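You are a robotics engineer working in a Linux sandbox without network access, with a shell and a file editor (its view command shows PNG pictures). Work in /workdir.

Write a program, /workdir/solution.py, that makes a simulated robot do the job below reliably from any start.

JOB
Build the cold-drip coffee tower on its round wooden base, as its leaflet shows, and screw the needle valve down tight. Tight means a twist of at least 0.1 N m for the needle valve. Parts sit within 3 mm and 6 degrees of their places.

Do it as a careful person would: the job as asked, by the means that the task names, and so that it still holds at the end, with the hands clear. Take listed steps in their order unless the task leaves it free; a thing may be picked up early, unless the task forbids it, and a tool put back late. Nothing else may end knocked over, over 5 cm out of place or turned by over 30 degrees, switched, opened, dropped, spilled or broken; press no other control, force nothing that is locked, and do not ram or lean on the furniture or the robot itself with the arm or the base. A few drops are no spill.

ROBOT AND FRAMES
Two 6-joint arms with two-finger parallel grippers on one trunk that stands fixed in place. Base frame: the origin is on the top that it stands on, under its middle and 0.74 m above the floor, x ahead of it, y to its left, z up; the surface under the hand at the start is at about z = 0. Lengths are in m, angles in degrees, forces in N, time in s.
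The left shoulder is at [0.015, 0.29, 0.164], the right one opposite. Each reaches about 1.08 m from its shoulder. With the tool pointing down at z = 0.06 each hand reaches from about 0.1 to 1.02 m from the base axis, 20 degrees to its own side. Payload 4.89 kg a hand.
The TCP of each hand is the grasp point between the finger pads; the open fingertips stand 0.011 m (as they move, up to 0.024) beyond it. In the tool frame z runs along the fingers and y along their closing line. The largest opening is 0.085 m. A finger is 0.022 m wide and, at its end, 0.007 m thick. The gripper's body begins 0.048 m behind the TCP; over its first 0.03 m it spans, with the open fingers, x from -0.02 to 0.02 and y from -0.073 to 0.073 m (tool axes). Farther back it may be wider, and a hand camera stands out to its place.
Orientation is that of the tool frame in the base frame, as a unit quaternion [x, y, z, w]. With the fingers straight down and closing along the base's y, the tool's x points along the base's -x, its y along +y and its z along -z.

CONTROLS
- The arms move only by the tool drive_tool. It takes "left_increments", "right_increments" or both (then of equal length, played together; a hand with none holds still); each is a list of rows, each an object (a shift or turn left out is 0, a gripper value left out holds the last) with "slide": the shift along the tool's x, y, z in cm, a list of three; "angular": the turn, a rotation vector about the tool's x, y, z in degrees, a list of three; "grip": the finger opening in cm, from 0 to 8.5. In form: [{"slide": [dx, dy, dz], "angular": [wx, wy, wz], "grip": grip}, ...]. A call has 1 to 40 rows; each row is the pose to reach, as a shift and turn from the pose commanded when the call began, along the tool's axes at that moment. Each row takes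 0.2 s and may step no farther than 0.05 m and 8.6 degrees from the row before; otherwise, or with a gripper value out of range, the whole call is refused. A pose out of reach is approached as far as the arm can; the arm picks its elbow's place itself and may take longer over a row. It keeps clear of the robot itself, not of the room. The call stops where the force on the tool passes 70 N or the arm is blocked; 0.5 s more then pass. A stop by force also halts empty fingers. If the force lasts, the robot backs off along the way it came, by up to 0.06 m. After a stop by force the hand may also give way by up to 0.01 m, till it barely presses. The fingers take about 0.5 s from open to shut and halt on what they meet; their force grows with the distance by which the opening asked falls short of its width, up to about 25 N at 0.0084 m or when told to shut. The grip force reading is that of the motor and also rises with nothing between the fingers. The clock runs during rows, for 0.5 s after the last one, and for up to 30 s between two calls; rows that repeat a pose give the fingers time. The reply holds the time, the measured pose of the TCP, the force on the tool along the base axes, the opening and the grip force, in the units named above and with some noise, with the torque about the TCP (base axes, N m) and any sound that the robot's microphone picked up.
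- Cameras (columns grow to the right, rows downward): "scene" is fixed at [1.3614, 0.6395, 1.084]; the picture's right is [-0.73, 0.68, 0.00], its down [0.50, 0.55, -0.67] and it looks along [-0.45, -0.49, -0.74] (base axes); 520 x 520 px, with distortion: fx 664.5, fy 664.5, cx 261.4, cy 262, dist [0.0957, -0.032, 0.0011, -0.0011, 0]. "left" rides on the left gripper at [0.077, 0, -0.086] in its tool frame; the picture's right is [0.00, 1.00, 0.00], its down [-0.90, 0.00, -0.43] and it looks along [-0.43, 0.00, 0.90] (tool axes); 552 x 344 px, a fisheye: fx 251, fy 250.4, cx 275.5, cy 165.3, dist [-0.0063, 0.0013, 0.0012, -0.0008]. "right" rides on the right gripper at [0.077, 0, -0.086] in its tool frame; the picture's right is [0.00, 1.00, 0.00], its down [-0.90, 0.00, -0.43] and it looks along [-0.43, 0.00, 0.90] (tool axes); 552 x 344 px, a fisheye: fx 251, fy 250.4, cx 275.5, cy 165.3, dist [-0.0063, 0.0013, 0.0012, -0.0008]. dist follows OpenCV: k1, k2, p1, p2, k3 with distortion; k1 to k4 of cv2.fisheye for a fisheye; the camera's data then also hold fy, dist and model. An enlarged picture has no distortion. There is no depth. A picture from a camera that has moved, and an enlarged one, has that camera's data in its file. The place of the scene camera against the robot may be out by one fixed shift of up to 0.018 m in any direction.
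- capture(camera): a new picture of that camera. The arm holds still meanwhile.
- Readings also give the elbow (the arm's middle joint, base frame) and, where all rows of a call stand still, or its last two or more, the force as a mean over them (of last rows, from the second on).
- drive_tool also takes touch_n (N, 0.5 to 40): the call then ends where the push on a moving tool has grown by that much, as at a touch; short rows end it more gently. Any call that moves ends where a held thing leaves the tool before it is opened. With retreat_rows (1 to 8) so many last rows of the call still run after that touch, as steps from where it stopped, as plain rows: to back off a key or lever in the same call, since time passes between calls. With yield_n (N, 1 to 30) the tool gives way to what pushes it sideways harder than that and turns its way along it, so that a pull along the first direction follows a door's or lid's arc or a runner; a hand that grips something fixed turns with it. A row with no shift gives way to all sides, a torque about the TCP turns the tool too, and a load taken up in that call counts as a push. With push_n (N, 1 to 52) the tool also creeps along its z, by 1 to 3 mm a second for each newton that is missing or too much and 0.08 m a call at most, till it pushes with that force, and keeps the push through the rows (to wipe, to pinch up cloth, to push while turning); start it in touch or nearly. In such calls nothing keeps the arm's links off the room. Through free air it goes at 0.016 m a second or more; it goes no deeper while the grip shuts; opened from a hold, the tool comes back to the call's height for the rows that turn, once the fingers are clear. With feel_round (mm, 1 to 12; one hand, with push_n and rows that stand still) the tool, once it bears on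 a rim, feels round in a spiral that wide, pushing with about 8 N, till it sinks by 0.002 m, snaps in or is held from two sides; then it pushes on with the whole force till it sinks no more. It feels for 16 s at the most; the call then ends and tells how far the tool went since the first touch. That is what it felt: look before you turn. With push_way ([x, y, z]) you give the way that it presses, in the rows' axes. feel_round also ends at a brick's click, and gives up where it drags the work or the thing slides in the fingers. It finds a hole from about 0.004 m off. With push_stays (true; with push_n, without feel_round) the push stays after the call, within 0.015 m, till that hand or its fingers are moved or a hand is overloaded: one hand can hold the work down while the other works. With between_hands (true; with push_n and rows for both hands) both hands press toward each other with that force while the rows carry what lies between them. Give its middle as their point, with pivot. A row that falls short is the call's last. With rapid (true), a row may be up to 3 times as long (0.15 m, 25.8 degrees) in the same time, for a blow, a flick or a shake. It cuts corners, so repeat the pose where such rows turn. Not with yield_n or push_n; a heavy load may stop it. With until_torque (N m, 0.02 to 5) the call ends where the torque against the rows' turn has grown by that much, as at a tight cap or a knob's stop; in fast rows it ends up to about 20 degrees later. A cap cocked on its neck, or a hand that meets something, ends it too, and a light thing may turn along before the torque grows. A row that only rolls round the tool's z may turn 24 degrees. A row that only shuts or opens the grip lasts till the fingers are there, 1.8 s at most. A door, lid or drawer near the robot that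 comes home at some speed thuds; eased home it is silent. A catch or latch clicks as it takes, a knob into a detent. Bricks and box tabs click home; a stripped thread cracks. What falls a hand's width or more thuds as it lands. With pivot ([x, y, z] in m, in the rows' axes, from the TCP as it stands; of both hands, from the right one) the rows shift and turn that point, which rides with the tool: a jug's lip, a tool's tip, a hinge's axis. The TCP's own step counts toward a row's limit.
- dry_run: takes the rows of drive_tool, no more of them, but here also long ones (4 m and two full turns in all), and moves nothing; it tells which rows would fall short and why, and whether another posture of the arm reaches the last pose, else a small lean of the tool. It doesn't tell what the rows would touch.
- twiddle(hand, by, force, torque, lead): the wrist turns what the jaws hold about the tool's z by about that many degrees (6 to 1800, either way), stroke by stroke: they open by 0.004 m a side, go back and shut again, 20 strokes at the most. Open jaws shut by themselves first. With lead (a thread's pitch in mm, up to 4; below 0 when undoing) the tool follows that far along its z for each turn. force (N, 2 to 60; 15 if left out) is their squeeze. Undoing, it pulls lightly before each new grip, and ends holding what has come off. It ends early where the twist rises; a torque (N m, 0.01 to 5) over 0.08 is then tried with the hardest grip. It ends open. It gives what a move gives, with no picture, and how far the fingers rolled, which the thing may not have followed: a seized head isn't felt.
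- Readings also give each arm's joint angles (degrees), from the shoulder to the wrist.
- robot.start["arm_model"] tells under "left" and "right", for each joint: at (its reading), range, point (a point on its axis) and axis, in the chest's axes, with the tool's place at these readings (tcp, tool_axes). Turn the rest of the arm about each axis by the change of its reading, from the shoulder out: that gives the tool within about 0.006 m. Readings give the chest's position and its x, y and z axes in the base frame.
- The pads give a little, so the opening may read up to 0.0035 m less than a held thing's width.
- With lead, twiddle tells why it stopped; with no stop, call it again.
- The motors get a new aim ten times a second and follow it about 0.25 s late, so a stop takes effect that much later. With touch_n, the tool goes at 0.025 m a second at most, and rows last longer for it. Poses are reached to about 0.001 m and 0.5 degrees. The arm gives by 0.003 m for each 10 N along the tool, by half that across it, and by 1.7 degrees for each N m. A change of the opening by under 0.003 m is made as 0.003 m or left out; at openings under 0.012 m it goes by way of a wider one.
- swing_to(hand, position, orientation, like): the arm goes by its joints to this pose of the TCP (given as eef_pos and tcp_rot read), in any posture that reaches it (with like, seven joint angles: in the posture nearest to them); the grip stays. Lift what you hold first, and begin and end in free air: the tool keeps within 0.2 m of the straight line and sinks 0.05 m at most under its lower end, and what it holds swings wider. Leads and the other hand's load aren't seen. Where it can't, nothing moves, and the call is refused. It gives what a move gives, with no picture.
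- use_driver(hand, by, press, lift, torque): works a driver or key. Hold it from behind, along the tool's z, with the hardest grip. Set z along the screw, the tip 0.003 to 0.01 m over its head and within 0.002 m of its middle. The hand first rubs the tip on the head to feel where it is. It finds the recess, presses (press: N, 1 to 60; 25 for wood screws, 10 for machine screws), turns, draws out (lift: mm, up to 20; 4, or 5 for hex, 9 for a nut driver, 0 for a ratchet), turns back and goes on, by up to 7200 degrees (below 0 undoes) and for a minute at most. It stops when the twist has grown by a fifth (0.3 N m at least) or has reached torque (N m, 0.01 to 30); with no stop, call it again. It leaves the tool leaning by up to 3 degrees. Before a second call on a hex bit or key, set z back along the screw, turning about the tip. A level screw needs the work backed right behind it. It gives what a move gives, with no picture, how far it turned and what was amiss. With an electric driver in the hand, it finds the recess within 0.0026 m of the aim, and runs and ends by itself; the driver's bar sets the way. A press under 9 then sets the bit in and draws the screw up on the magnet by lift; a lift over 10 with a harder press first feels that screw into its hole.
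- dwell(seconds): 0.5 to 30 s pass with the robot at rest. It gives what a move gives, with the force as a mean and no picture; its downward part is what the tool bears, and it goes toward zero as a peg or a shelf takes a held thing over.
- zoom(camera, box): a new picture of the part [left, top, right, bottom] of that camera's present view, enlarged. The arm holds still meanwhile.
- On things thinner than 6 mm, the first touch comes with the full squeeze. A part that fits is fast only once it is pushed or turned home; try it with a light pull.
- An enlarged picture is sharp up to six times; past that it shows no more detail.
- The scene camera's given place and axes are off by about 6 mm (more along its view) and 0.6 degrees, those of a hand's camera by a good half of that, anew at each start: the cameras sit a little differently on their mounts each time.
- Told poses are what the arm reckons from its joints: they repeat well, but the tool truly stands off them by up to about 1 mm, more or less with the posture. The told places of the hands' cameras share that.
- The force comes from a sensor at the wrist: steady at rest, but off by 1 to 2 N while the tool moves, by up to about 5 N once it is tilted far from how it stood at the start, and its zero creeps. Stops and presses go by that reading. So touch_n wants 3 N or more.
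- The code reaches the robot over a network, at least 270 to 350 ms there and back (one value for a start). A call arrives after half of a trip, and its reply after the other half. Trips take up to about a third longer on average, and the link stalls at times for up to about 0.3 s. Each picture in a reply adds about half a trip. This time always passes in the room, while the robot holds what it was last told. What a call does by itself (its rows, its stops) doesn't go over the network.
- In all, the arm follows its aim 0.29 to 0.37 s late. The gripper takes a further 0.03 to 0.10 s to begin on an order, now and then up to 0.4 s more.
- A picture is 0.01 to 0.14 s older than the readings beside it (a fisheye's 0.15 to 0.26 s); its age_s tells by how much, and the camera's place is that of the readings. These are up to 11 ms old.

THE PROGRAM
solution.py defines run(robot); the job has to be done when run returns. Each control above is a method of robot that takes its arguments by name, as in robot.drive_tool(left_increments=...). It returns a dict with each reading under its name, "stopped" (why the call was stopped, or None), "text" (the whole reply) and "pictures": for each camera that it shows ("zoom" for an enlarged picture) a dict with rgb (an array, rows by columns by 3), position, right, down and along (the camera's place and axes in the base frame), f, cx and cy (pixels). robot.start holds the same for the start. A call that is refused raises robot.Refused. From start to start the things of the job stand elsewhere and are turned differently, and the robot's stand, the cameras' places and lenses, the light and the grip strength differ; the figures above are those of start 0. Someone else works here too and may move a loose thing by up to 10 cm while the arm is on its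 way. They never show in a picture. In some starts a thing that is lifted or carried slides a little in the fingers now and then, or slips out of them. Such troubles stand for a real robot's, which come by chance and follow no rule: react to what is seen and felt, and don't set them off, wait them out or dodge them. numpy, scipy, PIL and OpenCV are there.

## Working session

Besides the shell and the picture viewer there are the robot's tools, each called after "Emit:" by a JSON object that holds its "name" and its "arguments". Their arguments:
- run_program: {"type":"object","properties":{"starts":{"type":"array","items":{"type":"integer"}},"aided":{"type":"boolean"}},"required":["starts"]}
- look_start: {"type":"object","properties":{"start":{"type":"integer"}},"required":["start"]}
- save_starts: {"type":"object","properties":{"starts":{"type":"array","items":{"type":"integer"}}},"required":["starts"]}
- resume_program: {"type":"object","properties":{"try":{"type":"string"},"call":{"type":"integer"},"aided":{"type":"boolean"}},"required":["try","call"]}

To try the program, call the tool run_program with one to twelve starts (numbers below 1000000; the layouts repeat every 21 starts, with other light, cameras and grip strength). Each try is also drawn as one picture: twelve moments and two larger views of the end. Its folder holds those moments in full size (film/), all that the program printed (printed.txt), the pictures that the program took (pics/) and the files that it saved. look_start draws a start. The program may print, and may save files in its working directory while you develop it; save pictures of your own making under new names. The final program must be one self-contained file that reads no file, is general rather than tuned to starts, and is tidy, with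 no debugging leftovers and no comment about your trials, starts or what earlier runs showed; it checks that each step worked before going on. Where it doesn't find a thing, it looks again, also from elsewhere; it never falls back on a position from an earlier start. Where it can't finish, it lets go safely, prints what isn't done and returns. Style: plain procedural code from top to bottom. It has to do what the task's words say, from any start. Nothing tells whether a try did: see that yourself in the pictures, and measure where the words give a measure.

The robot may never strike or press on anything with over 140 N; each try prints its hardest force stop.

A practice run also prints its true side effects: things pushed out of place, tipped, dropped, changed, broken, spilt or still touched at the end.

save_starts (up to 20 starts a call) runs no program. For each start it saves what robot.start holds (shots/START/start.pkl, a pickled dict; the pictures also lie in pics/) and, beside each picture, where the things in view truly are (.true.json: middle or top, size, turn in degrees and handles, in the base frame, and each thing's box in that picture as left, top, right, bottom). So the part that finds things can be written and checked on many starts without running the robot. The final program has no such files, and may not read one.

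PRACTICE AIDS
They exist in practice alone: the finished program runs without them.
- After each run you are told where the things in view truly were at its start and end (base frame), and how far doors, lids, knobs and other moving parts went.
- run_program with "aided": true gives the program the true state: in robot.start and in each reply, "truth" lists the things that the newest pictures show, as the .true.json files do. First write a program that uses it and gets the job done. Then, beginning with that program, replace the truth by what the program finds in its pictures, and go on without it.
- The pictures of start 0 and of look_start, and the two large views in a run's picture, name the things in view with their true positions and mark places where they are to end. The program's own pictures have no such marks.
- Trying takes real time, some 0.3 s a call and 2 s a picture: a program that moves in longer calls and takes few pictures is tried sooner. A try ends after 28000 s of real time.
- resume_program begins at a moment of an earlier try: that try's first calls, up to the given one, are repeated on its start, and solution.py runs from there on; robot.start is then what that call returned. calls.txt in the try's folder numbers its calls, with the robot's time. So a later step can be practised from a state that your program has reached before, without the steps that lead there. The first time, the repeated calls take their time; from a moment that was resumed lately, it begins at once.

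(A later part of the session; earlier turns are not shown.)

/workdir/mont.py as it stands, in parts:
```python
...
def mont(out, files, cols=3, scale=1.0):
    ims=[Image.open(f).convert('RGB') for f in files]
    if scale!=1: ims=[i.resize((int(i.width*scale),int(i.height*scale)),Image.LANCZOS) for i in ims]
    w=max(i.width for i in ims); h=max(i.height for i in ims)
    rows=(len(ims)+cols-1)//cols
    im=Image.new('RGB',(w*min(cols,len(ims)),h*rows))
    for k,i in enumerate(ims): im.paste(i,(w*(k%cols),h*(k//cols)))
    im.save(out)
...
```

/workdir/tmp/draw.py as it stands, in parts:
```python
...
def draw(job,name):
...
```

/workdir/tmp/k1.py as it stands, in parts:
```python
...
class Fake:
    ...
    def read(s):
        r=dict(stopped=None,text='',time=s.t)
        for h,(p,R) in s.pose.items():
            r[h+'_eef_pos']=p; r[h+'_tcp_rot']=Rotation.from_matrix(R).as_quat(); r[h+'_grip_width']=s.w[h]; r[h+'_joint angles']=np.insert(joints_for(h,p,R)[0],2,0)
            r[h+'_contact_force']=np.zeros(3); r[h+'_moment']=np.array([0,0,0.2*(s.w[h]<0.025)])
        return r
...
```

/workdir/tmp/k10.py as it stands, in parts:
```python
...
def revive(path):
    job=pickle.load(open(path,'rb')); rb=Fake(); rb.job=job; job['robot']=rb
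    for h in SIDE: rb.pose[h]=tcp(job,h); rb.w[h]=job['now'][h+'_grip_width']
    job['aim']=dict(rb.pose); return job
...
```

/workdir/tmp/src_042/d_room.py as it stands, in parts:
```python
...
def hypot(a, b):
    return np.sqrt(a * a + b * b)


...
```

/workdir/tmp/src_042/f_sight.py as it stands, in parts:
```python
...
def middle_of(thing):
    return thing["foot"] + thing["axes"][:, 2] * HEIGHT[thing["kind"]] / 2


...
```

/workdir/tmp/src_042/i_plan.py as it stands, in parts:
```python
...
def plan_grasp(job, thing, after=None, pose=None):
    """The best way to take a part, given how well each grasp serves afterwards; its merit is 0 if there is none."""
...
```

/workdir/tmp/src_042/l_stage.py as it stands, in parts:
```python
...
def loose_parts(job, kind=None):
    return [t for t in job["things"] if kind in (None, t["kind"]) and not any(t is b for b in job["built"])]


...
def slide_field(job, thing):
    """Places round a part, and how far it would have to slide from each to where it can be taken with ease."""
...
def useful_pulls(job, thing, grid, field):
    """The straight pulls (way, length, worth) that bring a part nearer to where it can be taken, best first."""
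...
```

```bash
cd /workdir && cat tmp/k10.py tmp/d2.py mont.py; ls runs/044_start22/job*.pkl | tail -5; grep -n "Trying again.*needle has not\|done needle\|done funnel\|seat socket\|hold needle" runs/044_start36/log.txt | cut -c1-130
```

```text
from k1 import *
def revive(path):
    job=pickle.load(open(path,'rb')); rb=Fake(); rb.job=job; job['robot']=rb
    for h in SIDE: rb.pose[h]=tcp(job,h); rb.w[h]=job['now'][h+'_grip_width']
    job['aim']=dict(rb.pose); return job
if __name__=='__main__':
    job=revive('runs/034_start16/job0484.pkl')
    _fr=G['find_route']
    def fr(job,hand,goal,balls):
        r=_fr(job,hand,goal,balls)
        if r is None:
            ends=np.array([posture(job,hand),goal]); print(ends.round(),np.round(clearances(job,hand,ends,balls,parked=False),4))
            for t in job['things']+job['blocks']:
                if not is_held(job,t):
                    b=body_of(hand,ends,balls); g=balls_gap([t],b[0],b[1])
                    if g.min()<0.01: print(t.get('kind'),t['foot'].round(3),g.round(4))
            raise SystemExit
        return r
    G['find_route']=fr
    build_step(job,len(job['built'])-1); print('ok')
from draw import *
ims=[]
for n in map(int,sys.argv[1:]):
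    job=full(n); draw(job,'tmp/d0.png'); im=cv2.imread('tmp/d0.png'); cv2.putText(im,f'L{n}',(10,60),0,1.2,(0,0,255),2); ims.append(im[:,:,::-1])
    print(n,[(t['foot'].round(3).tolist(),t['axes'][:,2].round(2).tolist()) for t in of(job,'finial') if lies(t)])
mont(ims,4,s=0.7)
import sys
from PIL import Image
def mont(out, files, cols=3, scale=1.0):
    ims=[Image.open(f).convert('RGB') for f in files]
    if scale!=1: ims=[i.resize((int(i.width*scale),int(i.height*scale)),Image.LANCZOS) for i in ims]
    w=max(i.width for i in ims); h=max(i.height for i in ims)
    rows=(len(ims)+cols-1)//cols
    im=Image.new('RGB',(w*min(cols,len(ims)),h*rows))
    for k,i in enumerate(ims): im.paste(i,(w*(k%cols),h*(k//cols)))
    im.save(out)
if __name__=='__main__':
    mont(sys.argv[1],sys.argv[4:],int(sys.argv[2]),float(sys.argv[3]))
runs/044_start22/job0398.pkl
runs/044_start22/job0407.pkl
runs/044_start22/job0422.pkl
runs/044_start22/job0437.pkl
runs/044_start22/job0448.pkl
16:  005 hold needle agree 0.65 view 0.90 d=[-0.6 4.4 -0.9] rot=[2.1 -0.6 0.1] at [822.9 -32.4 38.8]
24:  008 hold needle agree 0.64 view 0.93 d=[-0.4 0.8 -0.0] rot=[0.0 0.0 -0.0] at [821.6 -56.0 38.3]
32:  011 hold needle agree 0.73 view 0.93 d=[-2.3 0.5 -0.1] rot=[-0.2 -0.0 -0.0] at [819.1 -76.9 38.8]
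40:  014 hold needle agree 0.73 view 0.94 d=[-0.1 0.8 0.1] rot=[0.1 0.1 0.0] at [823.9 -96.1 38.8]
46:  017 hold needle agree 0.67 view 0.93 d=[-0.3 0.0 -0.4] rot=[0.1 -0.2 -0.0] at [780.1 99.8 39.7]
47:  018 seat socket agree 0.00 view 0.00 d=[0.0 0.0 0.0] rot=[0.0 0.0 0.0] at [780.6 99.5 22.5]
51:  019 done needle agree 0.49 view 0.86 d=[-4.5 2.7 -2.0] rot=[0.0 0.0 0.0] at [776.1 102.2 3.8]
52:Trying again, because the needle has not stayed in its place.
73:  024 hold needle agree 0.73 view 0.92 d=[-3.3 2.7 1.0] rot=[0.5 0.5 0.1] at [983.7 50.4 91.5]
80:  027 hold needle agree 0.80 view 0.92 d=[-0.2 0.8 -0.2] rot=[0.1 -0.3 0.1] at [936.0 108.4 88.5]
85:  030 hold needle agree 0.67 view 0.89 d=[-2.3 -0.7 -0.1] rot=[0.2 -0.0 -0.0] at [778.3 99.8 40.5]
86:  031 seat socket agree 0.75 view 1.00 d=[1.1 1.2 -0.3] rot=[0.0 0.0 0.0] at [781.7 100.7 22.2]
90:  032 done needle agree 0.69 view 0.85 d=[0.7 -0.8 -0.6] rot=[0.0 0.0 0.0] at [782.2 99.7 5.2]
110:  037 hold needle agree 0.72 view 0.93 d=[-3.2 0.3 -1.9] rot=[-0.2 0.2 -0.2] at [1011.2 124.4 63.6]
118:  040 hold needle agree 0.73 view 0.93 d=[0.7 -0.5 -0.2] rot=[0.0 -0.3 0.1] at [984.3 122.9 66.1]
124:  043 hold needle agree 0.71 view 0.90 d=[-0.7 0.0 -0.6] rot=[0.1 0.0 -0.0] at [780.4 100.5 39.8]
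125:  044 seat socket agree 0.78 view 1.00 d=[0.7 -1.5 0.2] rot=[0.0 0.0 0.0] at [782.2 99.0 22.7]
130:  045 done needle agree 0.44 view 0.85 d=[-1.3 7.0 -1.3] rot=[0.0 0.0 0.0] at [780.8 106.3 4.5]
131:Trying again, because the needle has not stayed in its place.
157:  053 done funnel agree 0.65 view 1.00 d=[2.1 0.3 -2.2] rot=[-0.4 9.3 -0.0] at [794.1 227.1 79.8]
170:  058 done funnel agree 0.79 view 1.00 d=[-0.3 0.7 -0.2] rot=[0.7 -0.3 -0.0] at [791.7 227.5 81.8]
381:  133 hold needle agree 0.77 view 0.93 d=[2.2 -2.1 3.3] rot=[-1.8 -1.3 0.0] at [850.6 -44.5 36.2]
388:  136 hold needle agree 0.74 view 0.92 d=[1.1 -0.9 0.2] rot=[-0.2 -0.1 -0.0] at [848.7 -123.0 31.3]
393:  139 hold needle agree 0.76 view 0.92 d=[-0.2 -1.0 0.2] rot=[-0.2 0.1 0.0] at [781.3 98.7 39.5]
394:  140 seat socket agree 0.79 view 1.00 d=[2.0 -1.2 0.0] rot=[0.0 0.0 0.0] at [784.1 98.1 22.5]
398:  141 done needle agree 0.76 view 0.86 d=[-0.0 -0.3 0.9] rot=[0.0 0.0 0.0] at [784.1 97.8 6.7]
427:  150 hold needle agree 0.66 view 0.90 d=[-1.7 -0.2 -0.2] rot=[-0.5 0.8 -0.0] at [790.9 226.9 326.4]
433:  152 done needle agree 0.59 view 0.81 d=[0.2 0.3 -0.3] rot=[0.0 0.0 0.0] at [793.5 227.4 238.1]
```

```bash
cd /workdir && R=runs/044_start36; python3 mont.py tmp/m.png 3 0.62 $R/ov018.jpg $R/ov019.jpg $R/ov020.jpg $R/ov044.jpg $R/ov045.jpg $R/ov053.jpg; sed -n '44,58p;122,135p;150,160p' $R/log.txt | cut -c1-150
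```

```text
      92 drive l touch_n z=103.9 F=[0.3 0.2 -0.2] M=[-0.02 0.07 0.00] w=22.0 g=35 
  016 look finial agree 0.79 view 0.93 d=[1.4 0.9 0.5] rot=[0.0 0.0 0.0] at [824.9 -104.1 0.5]
  017 hold needle agree 0.67 view 0.93 d=[-0.3 0.0 -0.4] rot=[0.1 -0.2 -0.0] at [780.1 99.8 39.7]
  018 seat socket agree 0.00 view 0.00 d=[0.0 0.0 0.0] rot=[0.0 0.0 0.0] at [780.6 99.5 22.5]
      101 drive l touch_n z=109.2 F=[0.1 -0.1 1.1] M=[0.01 0.02 0.02] w=22.0 g=35 stopped in row 18 (left hand): touch
  short [0.8 -0.1 -0.7] 0
      102 drive l  z=109.1 F=[0.2 -0.2 0.7] M=[0.02 0.04 0.02] w=28.4 g=0 
  019 done needle agree 0.49 view 0.86 d=[-4.5 2.7 -2.0] rot=[0.0 0.0 0.0] at [776.1 102.2 3.8]
Trying again, because the needle has not stayed in its place.
plan relocate finial 0.7237 [820.0 670.0 0.0] [0.0 0.0 1.0]
   @call 104 t 240.4
plan take finial merit=0.241 hand=left number=11 turn=140 opening=0.032 lean=-25 style=0
   @call 104 t 240.4
  020 look finial agree 0.76 view 1.00 d=[-0.3 -0.1 0.1] rot=[0.0 0.0 0.0] at [951.6 86.7 0.1]
      108 drive l touch_n z=38.4 F=[1.2 -0.8 0.3] M=[0.15 0.17 -0.02] w=31.7 g=0 
      188 drive l touch_n z=87.5 F=[1.9 -1.0 -0.4] M=[0.17 0.27 -0.09] w=22.0 g=35 
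  042 look filter agree 0.84 view 0.87 d=[0.3 -1.1 -0.5] rot=[0.0 0.0 0.0] at [968.6 123.8 -0.5]
  043 hold needle agree 0.71 view 0.90 d=[-0.7 0.0 -0.6] rot=[0.1 0.0 -0.0] at [780.4 100.5 39.8]
  044 seat socket agree 0.78 view 1.00 d=[0.7 -1.5 0.2] rot=[0.0 0.0 0.0] at [782.2 99.0 22.7]
      197 drive l touch_n z=122.5 F=[-0.2 -0.3 -0.5] M=[0.03 -0.01 0.01] w=22.0 g=35 stopped in row 10 (left hand): touch
      198 drive l touch_n z=108.9 F=[0.3 -0.2 1.7] M=[0.02 0.07 0.02] w=22.0 g=35 stopped in row 11 (left hand): touch
  short [-0.4 -0.0 -1.0] 0
      199 drive l  z=108.8 F=[0.6 -0.9 1.3] M=[0.10 0.09 0.01] w=28.8 g=0 
  045 done needle agree 0.44 view 0.85 d=[-1.3 7.0 -1.3] rot=[0.0 0.0 0.0] at [780.8 106.3 4.5]
Trying again, because the needle has not stayed in its place.
plan staged
   @call 201 t 468.0
plan take carafe merit=0.996 hand=left number=15 turn=0 opening=0.06 lean=-5 style=0
   @call 201 t 468.0
      221 drive l  z=27.0 F=[-0.1 -0.2 0.9] M=[0.04 0.01 0.01] w=53.3 g=34 
  051 hold funnel agree 0.52 view 0.92 d=[-0.1 1.0 0.1] rot=[0.0 0.1 -0.0] at [791.8 227.0 103.5]
  052 seat carafe agree 0.63 view 0.46 d=[-0.2 -0.0 -1.2] rot=[0.0 0.0 0.0] at [792.0 226.7 15.8]
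      228 drive l touch_n z=108.3 F=[-0.4 -0.2 1.8] M=[0.02 -0.04 0.00] w=52.9 g=35 stopped in row 9 (left hand): touch
  short [0.5 0.3 -0.6] 0
  TRUTH @229 funnel now at [794 226 90]
      229 drive l  z=108.2 F=[-0.4 -0.3 1.4] M=[0.04 -0.05 0.01] w=60.5 g=0 
  053 done funnel agree 0.65 view 1.00 d=[2.1 0.3 -2.2] rot=[-0.4 9.3 -0.0] at [794.1 227.1 79.8]
Trying again, because the funnel has not stayed in its place.
plan take funnel merit=0.423 hand=left number=12 turn=30 opening=0.068 lean=-20 style=0
   @call 231 t 523.2
```

View /workdir/tmp/m.png

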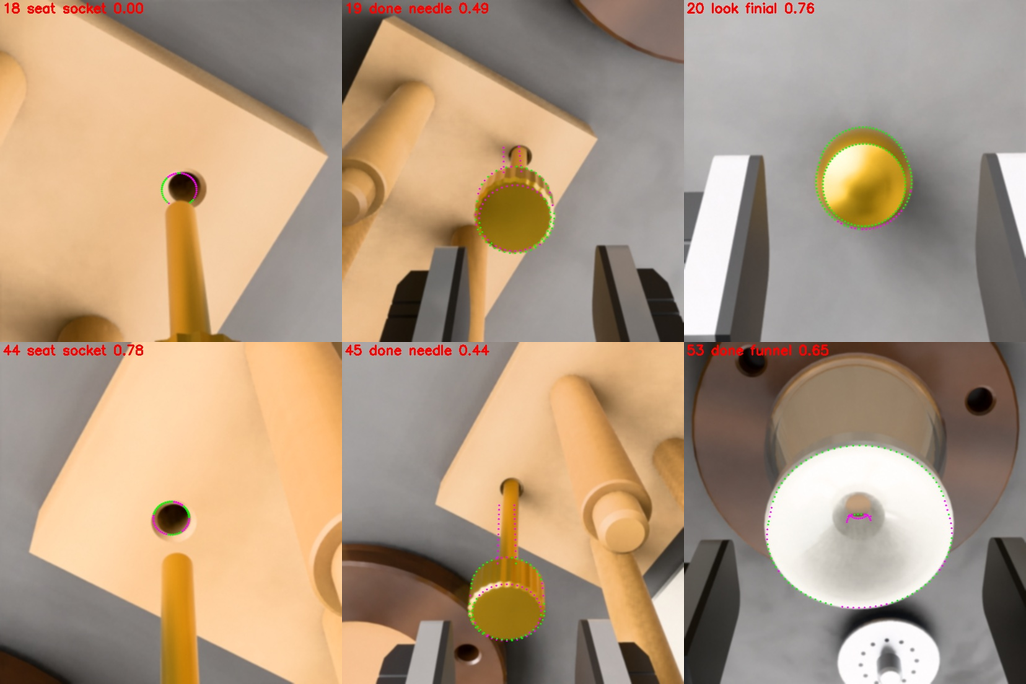

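```bash
cd /workdir && cat tmp/draw.py | head -40; cat > tmp/k12.py <<'EOF'
from k10 import *
from draw import draw
job=revive('runs/044_start22/job0448.pkl')
draw(job,'tmp/m.png')
for t in loose_parts(job): print(t['kind'],(middle_of(t)*1000).round(),t['axes'][:,2].round(2),round(plan_grasp(job,t)['merit'],2))
f=[t for t in loose_parts(job,'finial') if t['foot'][1]<0.2][0]
grid,field=slide_field(job,f); pulls=useful_pulls(job,f,grid,field); print(field[20,20],[(w[:2].round(2),l,round(x,3)) for w,l,x in pulls])
for t in loose_parts(job,'finial'):
    grid,field=slide_field(job,t); print(t['foot'],field[20,20],len(useful_pulls(job,t,grid,field)))
print([ (l['foot'].round(3)) for l in job['leaflets']], [(f['foot'].round(3),f['block']) for f in job['fences']])
EOF
timeout 300 ./py tmp/k12.py
```

```text
from k1 import *
def draw(job,name):
    S=900; im=np.full((int(1.5*S),int(0.65*S),3),255,np.uint8); P=lambda p:(int((p[0]-0.5)*S),int((0.85-p[1])*S))
    for x in np.arange(0.5,1.15,0.1): cv2.line(im,P((x,-1)),P((x,1)),(230,230,230)); cv2.putText(im,f'{x:.1f}',P((x,0.83)),0,0.4,(0,0,0))
    for y in np.arange(-0.6,0.85,0.1): cv2.line(im,P((0,y)),P((2,y)),(230,230,230)); cv2.putText(im,f'{y:.1f}',P((1.1,y)),0,0.4,(0,0,0))
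    for l in job['leaflets']:
        c=np.array([[0.149,-.21,0],[0.149,.21,0],[-0.046,.21,0],[-0.046,-.21,0],[0,-.21,0],[0,.21,0]])@l['axes'].T+l['foot']
        cv2.polylines(im,[np.array([P(p) for p in c[:4]])],True,(120,120,120)); cv2.line(im,P(c[4]),P(c[5]),(0,0,200),2)
    for b in job['blocks']+job['fences']:
        c=np.array([[1,1,0],[1,-1,0],[-1,-1,0],[-1,1,0]])*np.array(b['block'])/2@b['axes'].T+b['foot']; cv2.polylines(im,[np.array([P(p) for p in c])],True,(0,120,200))
    for t in job['things']:
        cv2.circle(im,P(middle_of(t)),int(RADIUS[t['kind']]*S),(200,0,0) if not lies(t) else (0,0,255))
        if t['kind']!='post': cv2.putText(im,t['kind'][:4],P(middle_of(t)),0,0.4,(0,100,0))
    im=cv2.rotate(im,cv2.ROTATE_90_CLOCKWISE) if 0 else im
    cv2.imwrite(name,im)
if __name__=='__main__':
    job=full(int(sys.argv[1])); draw(job,'tmp/d0.png'); stage(job); draw(job,'tmp/d1.png')
    print([(t['kind'],t['foot'].round(3).tolist(),lies(t),round(plan_grasp(job,t)['merit'],2)) for t in of(job,'finial')])
    pickle.dump({k:v for k,v in job.items() if k!='robot'},open(f'tmp/staged{sys.argv[1]}.pkl','wb'))
needle [825.  27.   8.] [-0.67 -0.74  0.1 ] 0.0
lid [893. -46.   8.] [0. 0. 1.] 0.5
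vessel [1048.  182.   38.] [0. 0. 1.] 0.0
finial [927.  69.   9.] [-0.74 -0.67  0.  ] 0.0
finial [747. 731.   9.] [ 0.37 -0.93  0.  ] 0.0
0.2824702929237057 [(array([-0.87,  0.5 ]), np.float64(0.02), np.float64(0.014)), (array([-0.97,  0.26]), np.float64(0.02), np.float64(0.013)), (array([-0.71,  0.71]), np.float64(0.02), np.float64(0.013)), (array([-1.,  0.]), np.float64(0.02), np.float64(0.01)), (array([-0.5 ,  0.87]), np.float64(0.02), np.float64(0.01)), (array([-0.97, -0.26]), np.float64(0.02), np.float64(0.007)), (array([-0.26,  0.97]), np.float64(0.02), np.float64(0.006)), (array([-0.87, -0.5 ]), np.float64(0.02), np.float64(0.002))]
[0.9373 0.0783 0.009 ] 0.2824702929237057 8
[0.742  0.7432 0.009 ] 0.04 8
[array([ 0.645, -0.05 ,  0.   ]), array([ 0.533, -0.519,  0.   ]), array([0.645, 0.9  , 0.   ]), array([0.513, 0.412, 0.   ]), array([ 0.644, -0.944,  0.   ])] [(array([ 0.9 , -0.67,  0.  ]), (0.6, 0.6, 0.2)), (array([0.9  , 1.045, 0.   ]), (0.6, 0.6, 0.2))]
```

View /workdir/tmp/m.png

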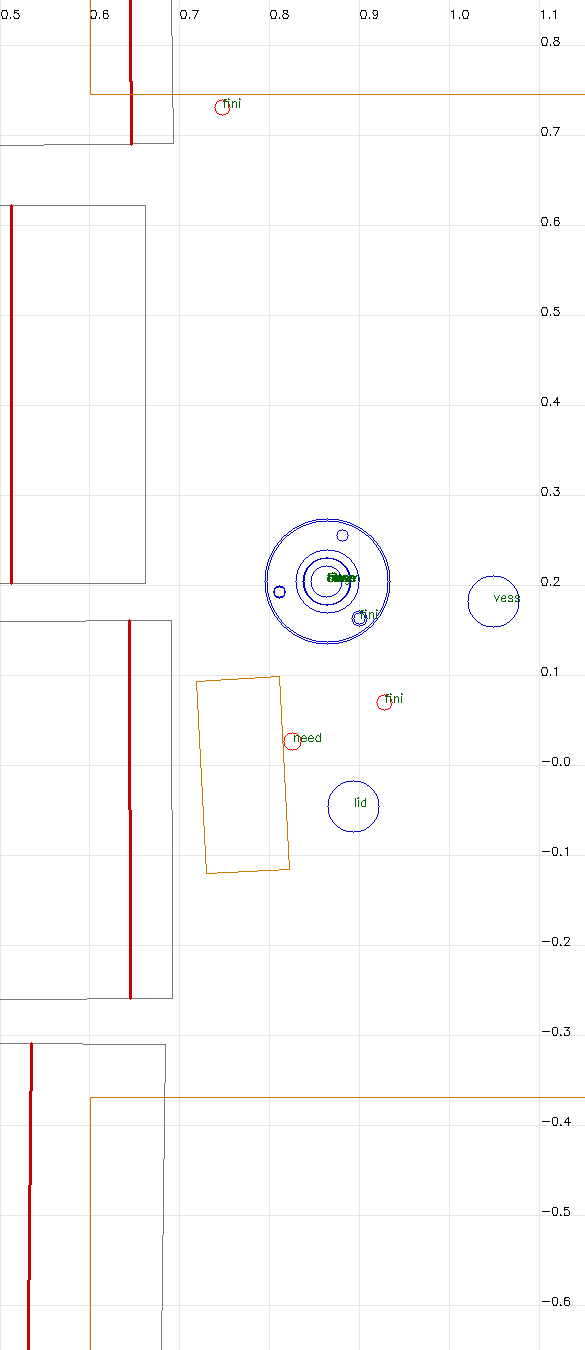

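```bash
cd /workdir && R=runs/044_start22; awk '$1>=158 && $1<=170' $R/calls.txt | tr '\n' ';'; grep -n "needle has slipped" -B6 -A3 $R/log.txt | cut -c1-140; ls $R/pics | grep png | awk -F_ '$1>=208 && $1<=226' | tr '\n' ' '; sed -n 135,199p src/h_find.py
```

```text
158 415.3 s drive_tool;159 415.6 s zoom;160 420.8 s drive_tool;161 427.0 s drive_tool;162 427.3 s zoom;163 433.7 s drive_tool;164 438.3 s drive_tool;165 438.6 s zoom;166 445.7 s drive_tool;167 446.1 s zoom;168 447.5 s drive_tool;169 449.7 s drive_tool;170 451.0 s drive_tool;80-   @call 150 t 401.9
81-  026 hold needle agree 0.74 view 0.90 d=[0.1 -0.4 -0.1] rot=[0.0 -0.1 -0.0] at [929.1 71.3 33.4]
82-  027 look sieve agree 0.68 view 0.67 d=[-0.5 -0.4 -1.6] rot=[0.0 0.0 0.0] at [921.6 52.5 -1.6]
83-      155 drive r touch_n z=114.0 F=[-0.6 -0.6 0.8] M=[-0.01 -0.06 -0.02] w=21.8 g=39 
84-      156 drive r touch_n z=113.7 F=[-0.4 -1.3 0.0] M=[0.10 -0.06 -0.01] w=21.8 g=38 
85-  028 look sieve agree 0.60 view 0.95 d=[-2.1 1.5 -1.7] rot=[0.0 0.0 0.0] at [927.3 83.2 -1.7]
86:Trying again, because the needle has slipped out of the fingers.
87-  TRUTH @160 filter now at [866 74 27]
88-  search needle 2 [855.1 59.8 3.0] [-0.7 -0.7 0.1] 0.5368
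89-The needle is found, fallen over.
213_zoom.png 215_zoom.png 221_zoom.png 222_zoom.png     """The rack, and the posts and the needle that stand in it."""
    grid = grid_over(area, STEP)
    maps = {kind: score_map(pictures, {"kind": kind, "axes": np.eye(3)}, grid + [0, 0, z], STEP, 1) for kind, _, _, z in RACK_PLACES[-2:]}
    best = (0.0, None, None)
    for turn in np.arange(0, 360, 1.0):
        total = sum(np.roll(maps[kind], -np.round(turned(turn)[:2, :2] @ [x, y] / STEP).astype(int), (0, 1)) for kind, x, y, _ in RACK_PLACES)
        best = max(best, (total.max() / len(RACK_PLACES), turn, total.argmax()), key=lambda b: b[0])
    if best[0] < 0.27:
        return None, []
    rack = {"foot": grid.reshape(-1, 3)[best[2]], "axes": turned(best[1]), "block": RACK}
    return rack, [{"kind": kind, "foot": rack["foot"] + rack["axes"] @ place, "axes": np.eye(3)} for kind, *place in RACK_PLACES]


def calibrate(job, pictures, things, slack):
    """Correct both cameras' mounts and the things' places so that all pictures agree."""
    sights = [(k, f) for k, thing in enumerate(things) for f in
              fit_all(pictures, thing, loose(slack, slack / 3, 0, 1.5 * ("holes" in thing)), [t for t in things + job["blocks"] if t is not thing])
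              if f["agree"] > LEAST[thing["kind"]]]
    trust = np.r_[[0.004] * 3, [0.008] * 3]

    def misfit(x):
        for picture in pictures:
            remount(picture, x[:6] if picture["hand"] == "left" else x[6:12])
        errors = [x[:6] / trust, x[6:12] / trust, x[12:] / 0.05]
        for k, sight in sights:
            (own, uv, normals, weights), (dx, dy) = sight["matches"], x[12 + 2 * k:14 + 2 * k]
            points = own @ sight["axes"].T + things[k]["foot"] + [dx, dy, 0]
            errors.append(((pixels(sight["picture"], points) - uv) * normals).sum(1) * np.sqrt(weights * 40 / weights.sum()))
        return np.concatenate(errors)

    x = least_squares(misfit, np.r_[job["mount"]["left"], job["mount"]["right"], np.zeros(2 * len(things))], loss="soft_l1", x_scale=MM, ftol=1e-4).x
    misfit(x)
    job["mount"] = {"left": x[:6], "right": x[6:12]}
    for k, thing in enumerate(things):
        thing["foot"] = thing["foot"] + [*x[12 + 2 * k:14 + 2 * k], 0]


def find_leaflets(pictures):
    """The standing leaflets along the near side of the work area."""
    grid, guesses, found = grid_over([[0.38, -0.95], [0.72, 1.05]], 0.005), [], []
    places = grid.reshape(-1, 3)
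    for facings in (np.arange(-8, 9, 2), np.arange(172, 189, 2)):
        scores = np.array([score_map(pictures, {"kind": "leaflet", "axes": turned(a)}, grid, 0.005).ravel() for a in facings])
        for k in peaks(places, scores.max(0), 0.04, 12):
            guess = {"kind": "leaflet", "foot": places[k], "axes": turned(facings[scores[:, k].argmax()])}
            fits = fit_all(pictures, guess, loose(4, 0, 0, 1.5))
            if fits and fits[0]["agree"] > 0.3:
                guesses.append((sum(f["agree"] for f in fits) / (len(fits) + 0.3), fits[0]))
    for merit, best in sorted(guesses, key=lambda g: -g[0]):
        if merit > 0.25 and all(abs(best["foot"][1] - other["foot"][1]) > 0.38 for other in found):
            found.append({key: best[key] for key in ("kind", "foot", "axes")})
    return found


def find_fences(pictures, things):
    """Blocks over the other things on the table, on either side of the job's parts."""
    grid, fences = grid_over([[0.7, -1.0], [1.0, 1.1]], 0.005), []
    shown = np.array([in_frame(picture, pixels(picture, grid)) for picture in pictures])
    strange = np.array([(abs(colour_at(picture, grid) - table_colour(picture)) > [0.4, 0.12, 0.15]).any(-1) for picture in pictures])
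    taken = grid[0, ((strange & shown).sum(0) >= 0.6 * shown.sum(0)).sum(0) >= 3, 1]
    for side in (-1, 1):
        span = max(side * t["foot"][1] for t in things) + 0.1
        edge = min(side * taken[side * taken > span], default=span)
        fences.append({"foot": np.array([0.9, side * (edge + 0.3), 0]), "axes": np.eye(3), "block": (0.6, 0.6, 0.2)})
    return fences
```

```bash
cd /workdir && R=runs/044_start22; python3 mont.py tmp/m.png 2 0.9 $R/pics/213_zoom.png $R/pics/215_zoom.png $R/film/11_*.png  $R/pics/$(ls $R/pics | grep png | sort -n | tail -1)
```

```text
(no output)
```

View /workdir/tmp/m.png

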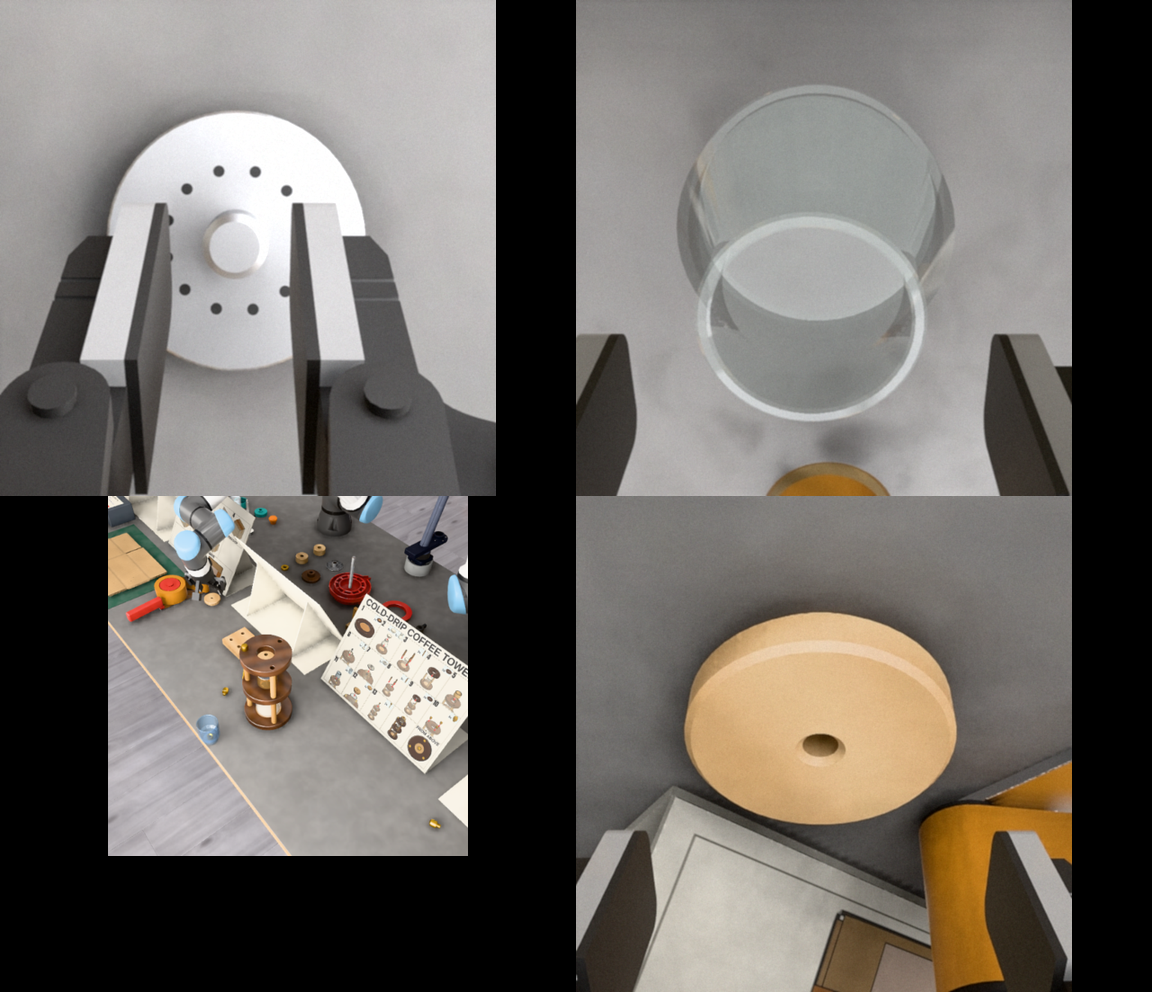

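```bash
cd /workdir && cat > pic.py <<'EOF'
"""pic.py RUN out cols scale call call ... : montage of the zooms taken at these calls (or nearest following)"""
import sys,glob,re
from mont import mont
R='runs/'+sys.argv[1]; calls=[int(l.split()[0]) for l in open(R+'/calls.txt') if l.split()[-1] in('zoom','capture')]
pics=sorted((f for f in glob.glob(R+'/pics/*.png') if not f.split('/')[-1].startswith('000')),key=lambda f:int(f.split('/')[-1].split('_')[0]))
calls=calls[len(calls)-len(pics):]
sel=[next(k for k,c in enumerate(calls) if c>=int(a)) for a in sys.argv[5:]]
print([(calls[k],pics[k].split('/')[-1]) for k in sel]); mont(sys.argv[2],[pics[k] for k in sel],int(sys.argv[3]),float(sys.argv[4]))
EOF
python3 pic.py 044_start22 tmp/m.png 2 1 162 165
```

```text
[(162, '193_zoom.png'), (165, '196_zoom.png')]
```

View /workdir/tmp/m.png

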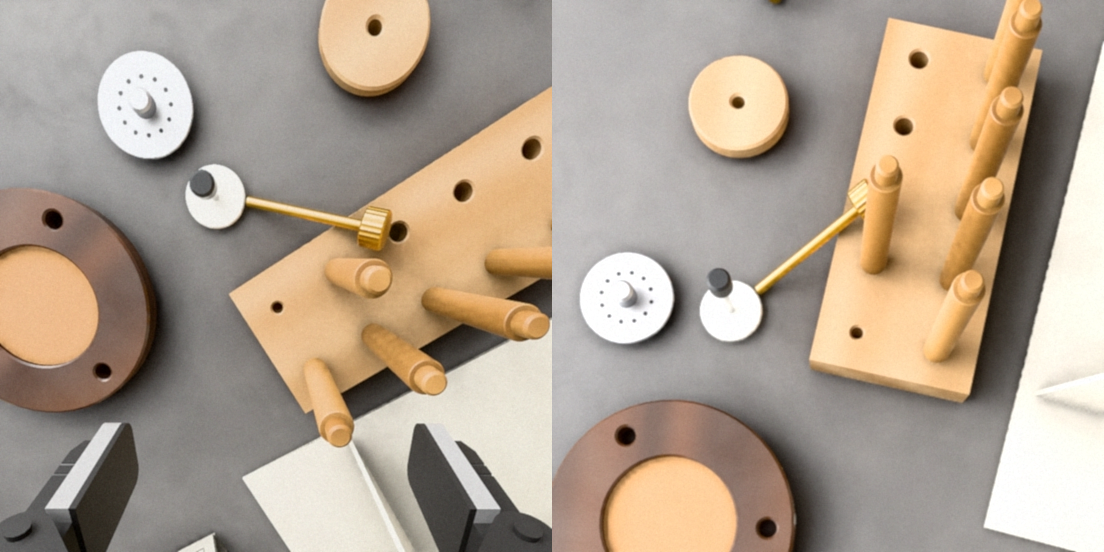

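```bash
cd /workdir; cat > tmp/s1.py <<'EOF'
import glob,re,numpy as np
for f in sorted(glob.glob('runs/0[34]*/log.txt')):
    if f<'runs/034': continue
    L=open(f).read().split('\n'); out=[]; n=0
    for i,l in enumerate(L):
        m=re.match(r'\s+\d+ hold (\w+) agree ([\d.]+) view [\d.]+ d=\[(.*?)\] rot=\[(.*?)\]',l)
        if l.startswith('plan take'): n+=1
        if m:
            d=np.array(m[3].split(),float); r=np.array(m[4].split(),float)
            if (np.linalg.norm(d)>4 and m[1] not in('needle',)) or abs(d[2])>3.5 or np.hypot(*r[:2])>5: out.append(f'#{n} slid {m[1]} {d.round().astype(int)} {np.hypot(*r[:2]):.0f}deg')
        if 'slipped' in l and not l.startswith(' File'): out.append(f"#{n} SLIP {re.search('the (\w+) has',l)[1]}")
    if out: print(f[5:-8],n,out)
EOF
python3 tmp/s1.py; grep -h -B4 "has slipped" runs/04[24]*/log.txt | grep -v "@call" | cut -c1-110 | grep -v "look\|^--" | head -60
```

```text
034_start15 4 ['#4 slid needle [ 6 -4  0] 5deg']
035_start1 30 ['#3 SLIP needle']
035_start15 26 ['#4 slid vessel [ 0  0 -4] 0deg', '#13 slid chamber [-1  0 -4] 1deg']
035_start8 30 ['#22 slid finial [ 1 -1  0] 6deg']
036_start11 27 ['#2 slid needle [ 2 -9  1] 7deg', '#12 SLIP sieve', '#13 SLIP sieve', '#19 slid ring [ 1  3 -6] 1deg', '#25 slid vessel [-2  0 -4] 1deg']
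036_start13 23 ['#3 slid needle [-4  1 -4] 2deg', '#19 SLIP finial', '#22 SLIP finial', '#23 slid finial [ 1 -1 -5] 0deg']
036_start18 27 ['#8 slid funnel [ 0  0 -1] 6deg']
036_start19 28 ['#28 slid needle [-7 -5  2] 5deg']
036_start8 32 ['#12 slid sieve [1 2 0] 5deg']
040_start13 18 ['#2 SLIP finial']
040_start17 24 ['#11 slid chamber [-2 -1 -4] 0deg', '#13 slid sieve [ 0  0 -4] 1deg', '#13 SLIP sieve', '#21 SLIP vessel']
040_start6 23 ['#1 slid needle [7 0 3] 6deg']
040_start9 23 ['#20 slid vessel [ 0 -2 -4] 1deg']
042_start12 23 ['#3 SLIP carafe']
042_start13 23 ['#21 slid vessel [-3  1 -6] 1deg', '#23 slid needle [ 3 -3 -4] 1deg']
042_start2 21 ['#14 SLIP ring']
042_start4 20 ['#9 slid filter [ 3 -2 -2] 4deg']
042_start7 23 ['#1 SLIP chamber', '#19 slid vessel [ 0 -1 -4] 0deg', '#21 SLIP lid']
044_start22 23 ['#3 SLIP needle', '#19 SLIP finial', '#22 SLIP finial']
044_start36 28 ['#8 slid funnel [0 0 2] 10deg']
044_start39 26 ['#3 SLIP needle', '#4 slid needle [ 1 -2  4] 2deg']
044_start40 32 ['#13 SLIP chamber', '#14 slid chamber [  0   2 -11] 8deg', '#15 slid chamber [ 3 -5  0] 9deg', '#23 SLIP finial', '#25 SLIP finial', '#30 slid vessel [-1 -1 -4] 1deg']
      133 drive l touch_n z=78.7 F=[-0.4 0.2 -0.4] M=[-0.03 -0.05 0.02] w=59.7 g=0 
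      134 drive l  z=79.0 F=[-0.8 -0.4 2.0] M=[0.07 0.01 0.01] w=46.0 g=23 
  TROUBLE the carafe has slipped out of the fingers
      314 drive l touch_n z=26.3 F=[0.1 -1.1 0.0] M=[0.17 0.02 0.03] w=62.0 g=0 
      315 drive l  z=26.6 F=[0.0 -1.6 -1.0] M=[0.22 -0.12 0.01] w=48.0 g=25 
  TROUBLE the ring has slipped out of the fingers
      64 drive l touch_n z=64.5 F=[-2.4 -0.5 0.0] M=[0.04 -0.25 0.14] w=69.2 g=0 
      65 drive l  z=65.3 F=[-2.3 -0.6 0.0] M=[0.01 -0.24 0.12] w=54.8 g=23 
  TROUBLE the chamber has slipped out of the fingers
      395 drive r touch_n z=26.1 F=[-0.2 -0.4 0.5] M=[0.06 -0.08 -0.01] w=73.2 g=0 
      396 drive r  z=26.4 F=[0.1 -0.5 0.6] M=[0.05 -0.02 -0.01] w=58.8 g=23 
  TROUBLE the lid has slipped out of the fingers
      155 drive r touch_n z=114.0 F=[-0.6 -0.6 0.8] M=[-0.01 -0.06 -0.02] w=21.8 g=39 
      156 drive r touch_n z=113.7 F=[-0.4 -1.3 0.0] M=[0.10 -0.06 -0.01] w=21.8 g=38 
Trying again, because the needle has slipped out of the fingers.
      402 drive l touch_n z=37.5 F=[2.2 -3.6 2.6] M=[0.27 0.04 -0.15] w=32.0 g=0 
      403 drive l  z=37.6 F=[2.2 -3.5 2.6] M=[0.25 0.06 -0.13] w=17.6 g=39 
Trying again, because the finial has slipped out of the fingers.
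      442 drive l touch_n z=59.4 F=[-0.3 -1.0 1.5] M=[0.13 -0.07 -0.03] w=32.3 g=0 
      443 drive l  z=59.6 F=[-0.1 -0.8 1.8] M=[0.10 -0.04 -0.02] w=17.6 g=39 
Trying again, because the finial has slipped out of the fingers.
      85 drive l touch_n z=109.9 F=[0.6 -0.7 0.4] M=[0.11 0.09 -0.03] w=36.5 g=0 
      86 drive l  z=110.2 F=[0.6 -1.2 0.8] M=[0.17 0.06 -0.04] w=21.8 g=38 
Trying again, because the needle has slipped out of the fingers.
      346 drive l touch_n z=65.5 F=[0.3 1.5 0.3] M=[-0.19 0.08 -0.09] w=69.0 g=0 
      347 drive l  z=66.0 F=[0.7 1.7 2.9] M=[-0.22 0.12 -0.10] w=54.2 g=43 
Trying again, because the chamber has slipped out of the fingers.
      510 drive r touch_n z=37.6 F=[0.4 0.1 0.7] M=[-0.01 0.06 0.00] w=31.6 g=0 
      511 drive r  z=38.3 F=[0.7 -0.6 2.2] M=[0.02 0.03 -0.01] w=17.9 g=43 
Trying again, because the finial has slipped out of the fingers.
      534 drive r touch_n z=28.0 F=[-0.7 0.2 -0.2] M=[-0.03 -0.06 -0.01] w=32.4 g=0 
      535 drive r  z=28.0 F=[-0.8 0.3 -0.1] M=[-0.05 -0.07 -0.01] w=17.5 g=43 
Trying again, because the finial has slipped out of the fingers./workdir/tmp/s1.py:11: SyntaxWarning: invalid escape sequence '\w'
  if 'slipped' in l and not l.startswith(' File'): out.append(f"#{n} SLIP {re.search('the (\w+) has',l)[1]}")
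```

```bash
cd /workdir && python3 pic.py 043_start36 tmp/m.png 7 0.33 $(awk '$1>=100 && $1<=215 && $4=="zoom"{print $1}' runs/043_start36/calls.txt) | cut -c1-700
```

```text
[(104, '127_zoom.png'), (106, '129_zoom.png'), (107, '130_zoom.png'), (113, '137_zoom.png'), (115, '139_zoom.png'), (122, '148_zoom.png'), (128, '154_zoom.png'), (130, '157_zoom.png'), (136, '163_zoom.png'), (137, '164_zoom.png'), (143, '171_zoom.png'), (145, '173_zoom.png'), (147, '176_zoom.png'), (149, '178_zoom.png'), (150, '179_zoom.png'), (156, '186_zoom.png'), (158, '188_zoom.png'), (159, '189_zoom.png'), (165, '196_zoom.png'), (167, '198_zoom.png'), (168, '199_zoom.png'), (174, '205_zoom.png'), (176, '208_zoom.png'), (177, '209_zoom.png'), (183, '215_zoom.png'), (185, '217_zoom.png'), (186, '218_zoom.png'), (192, '225_zoom.png'), (194, '227_zoom.png'), (195, '228_zoom.png'), (201, '23
```

View /workdir/tmp/m.png

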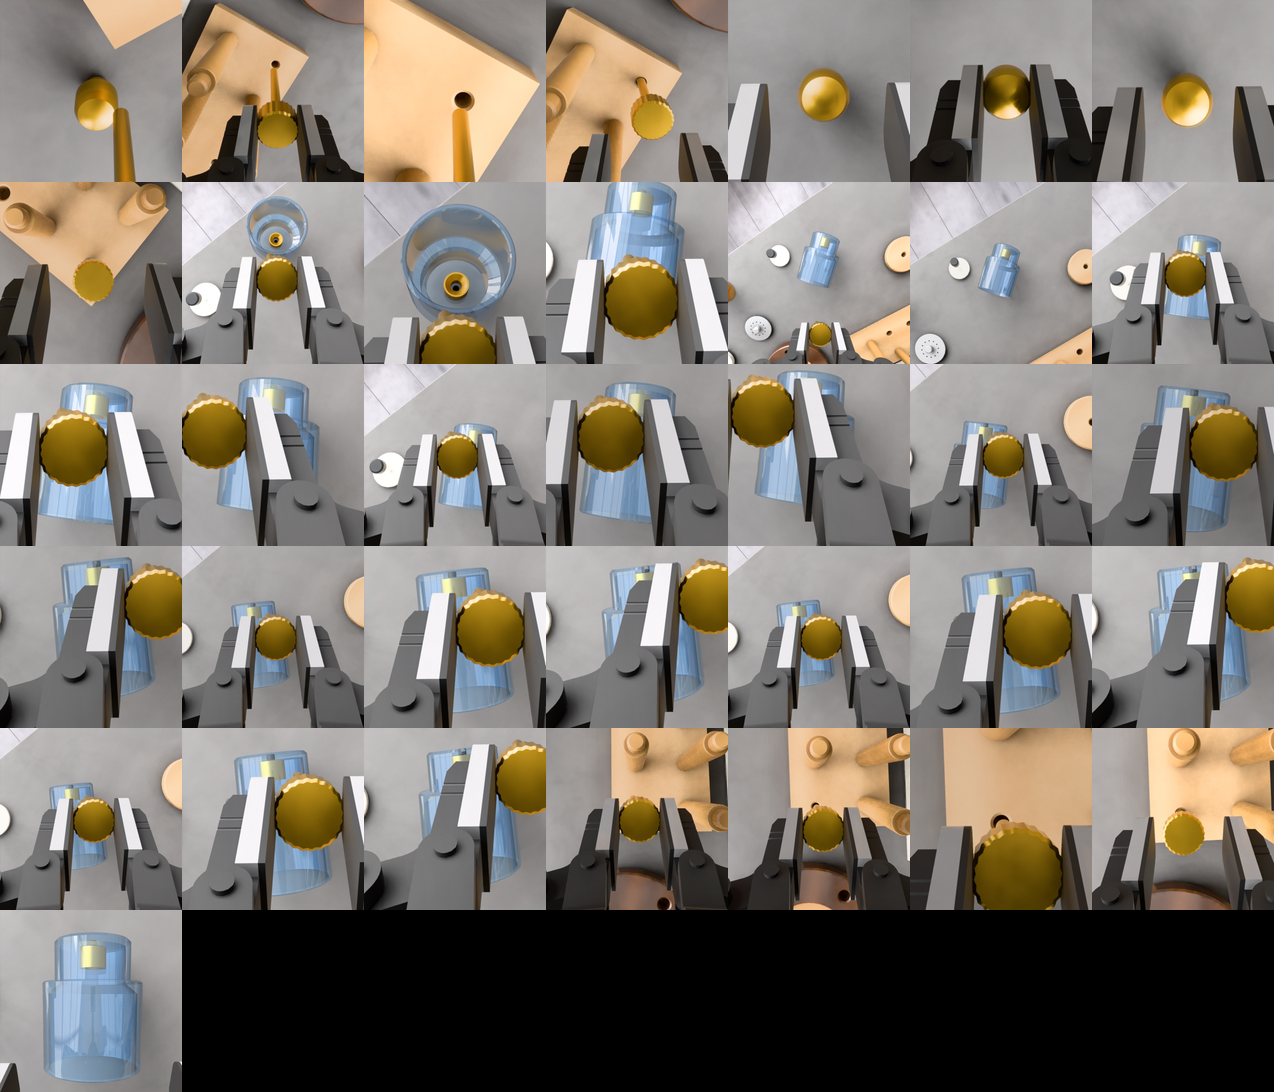

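```bash
cd /workdir && python3 pic.py 043_start39 tmp/a.png 6 0.38 $(awk '$4=="zoom"{print $1}' runs/043_start39/calls.txt | tail -18) >/dev/null; python3 pic.py 043_start40 tmp/b.png 6 0.38 $(awk '$4=="zoom"{print $1}' runs/043_start40/calls.txt | tail -18) > /dev/null; python3 mont.py tmp/m.png 1 1 tmp/a.png tmp/b.png
```

```text
(no output)
```

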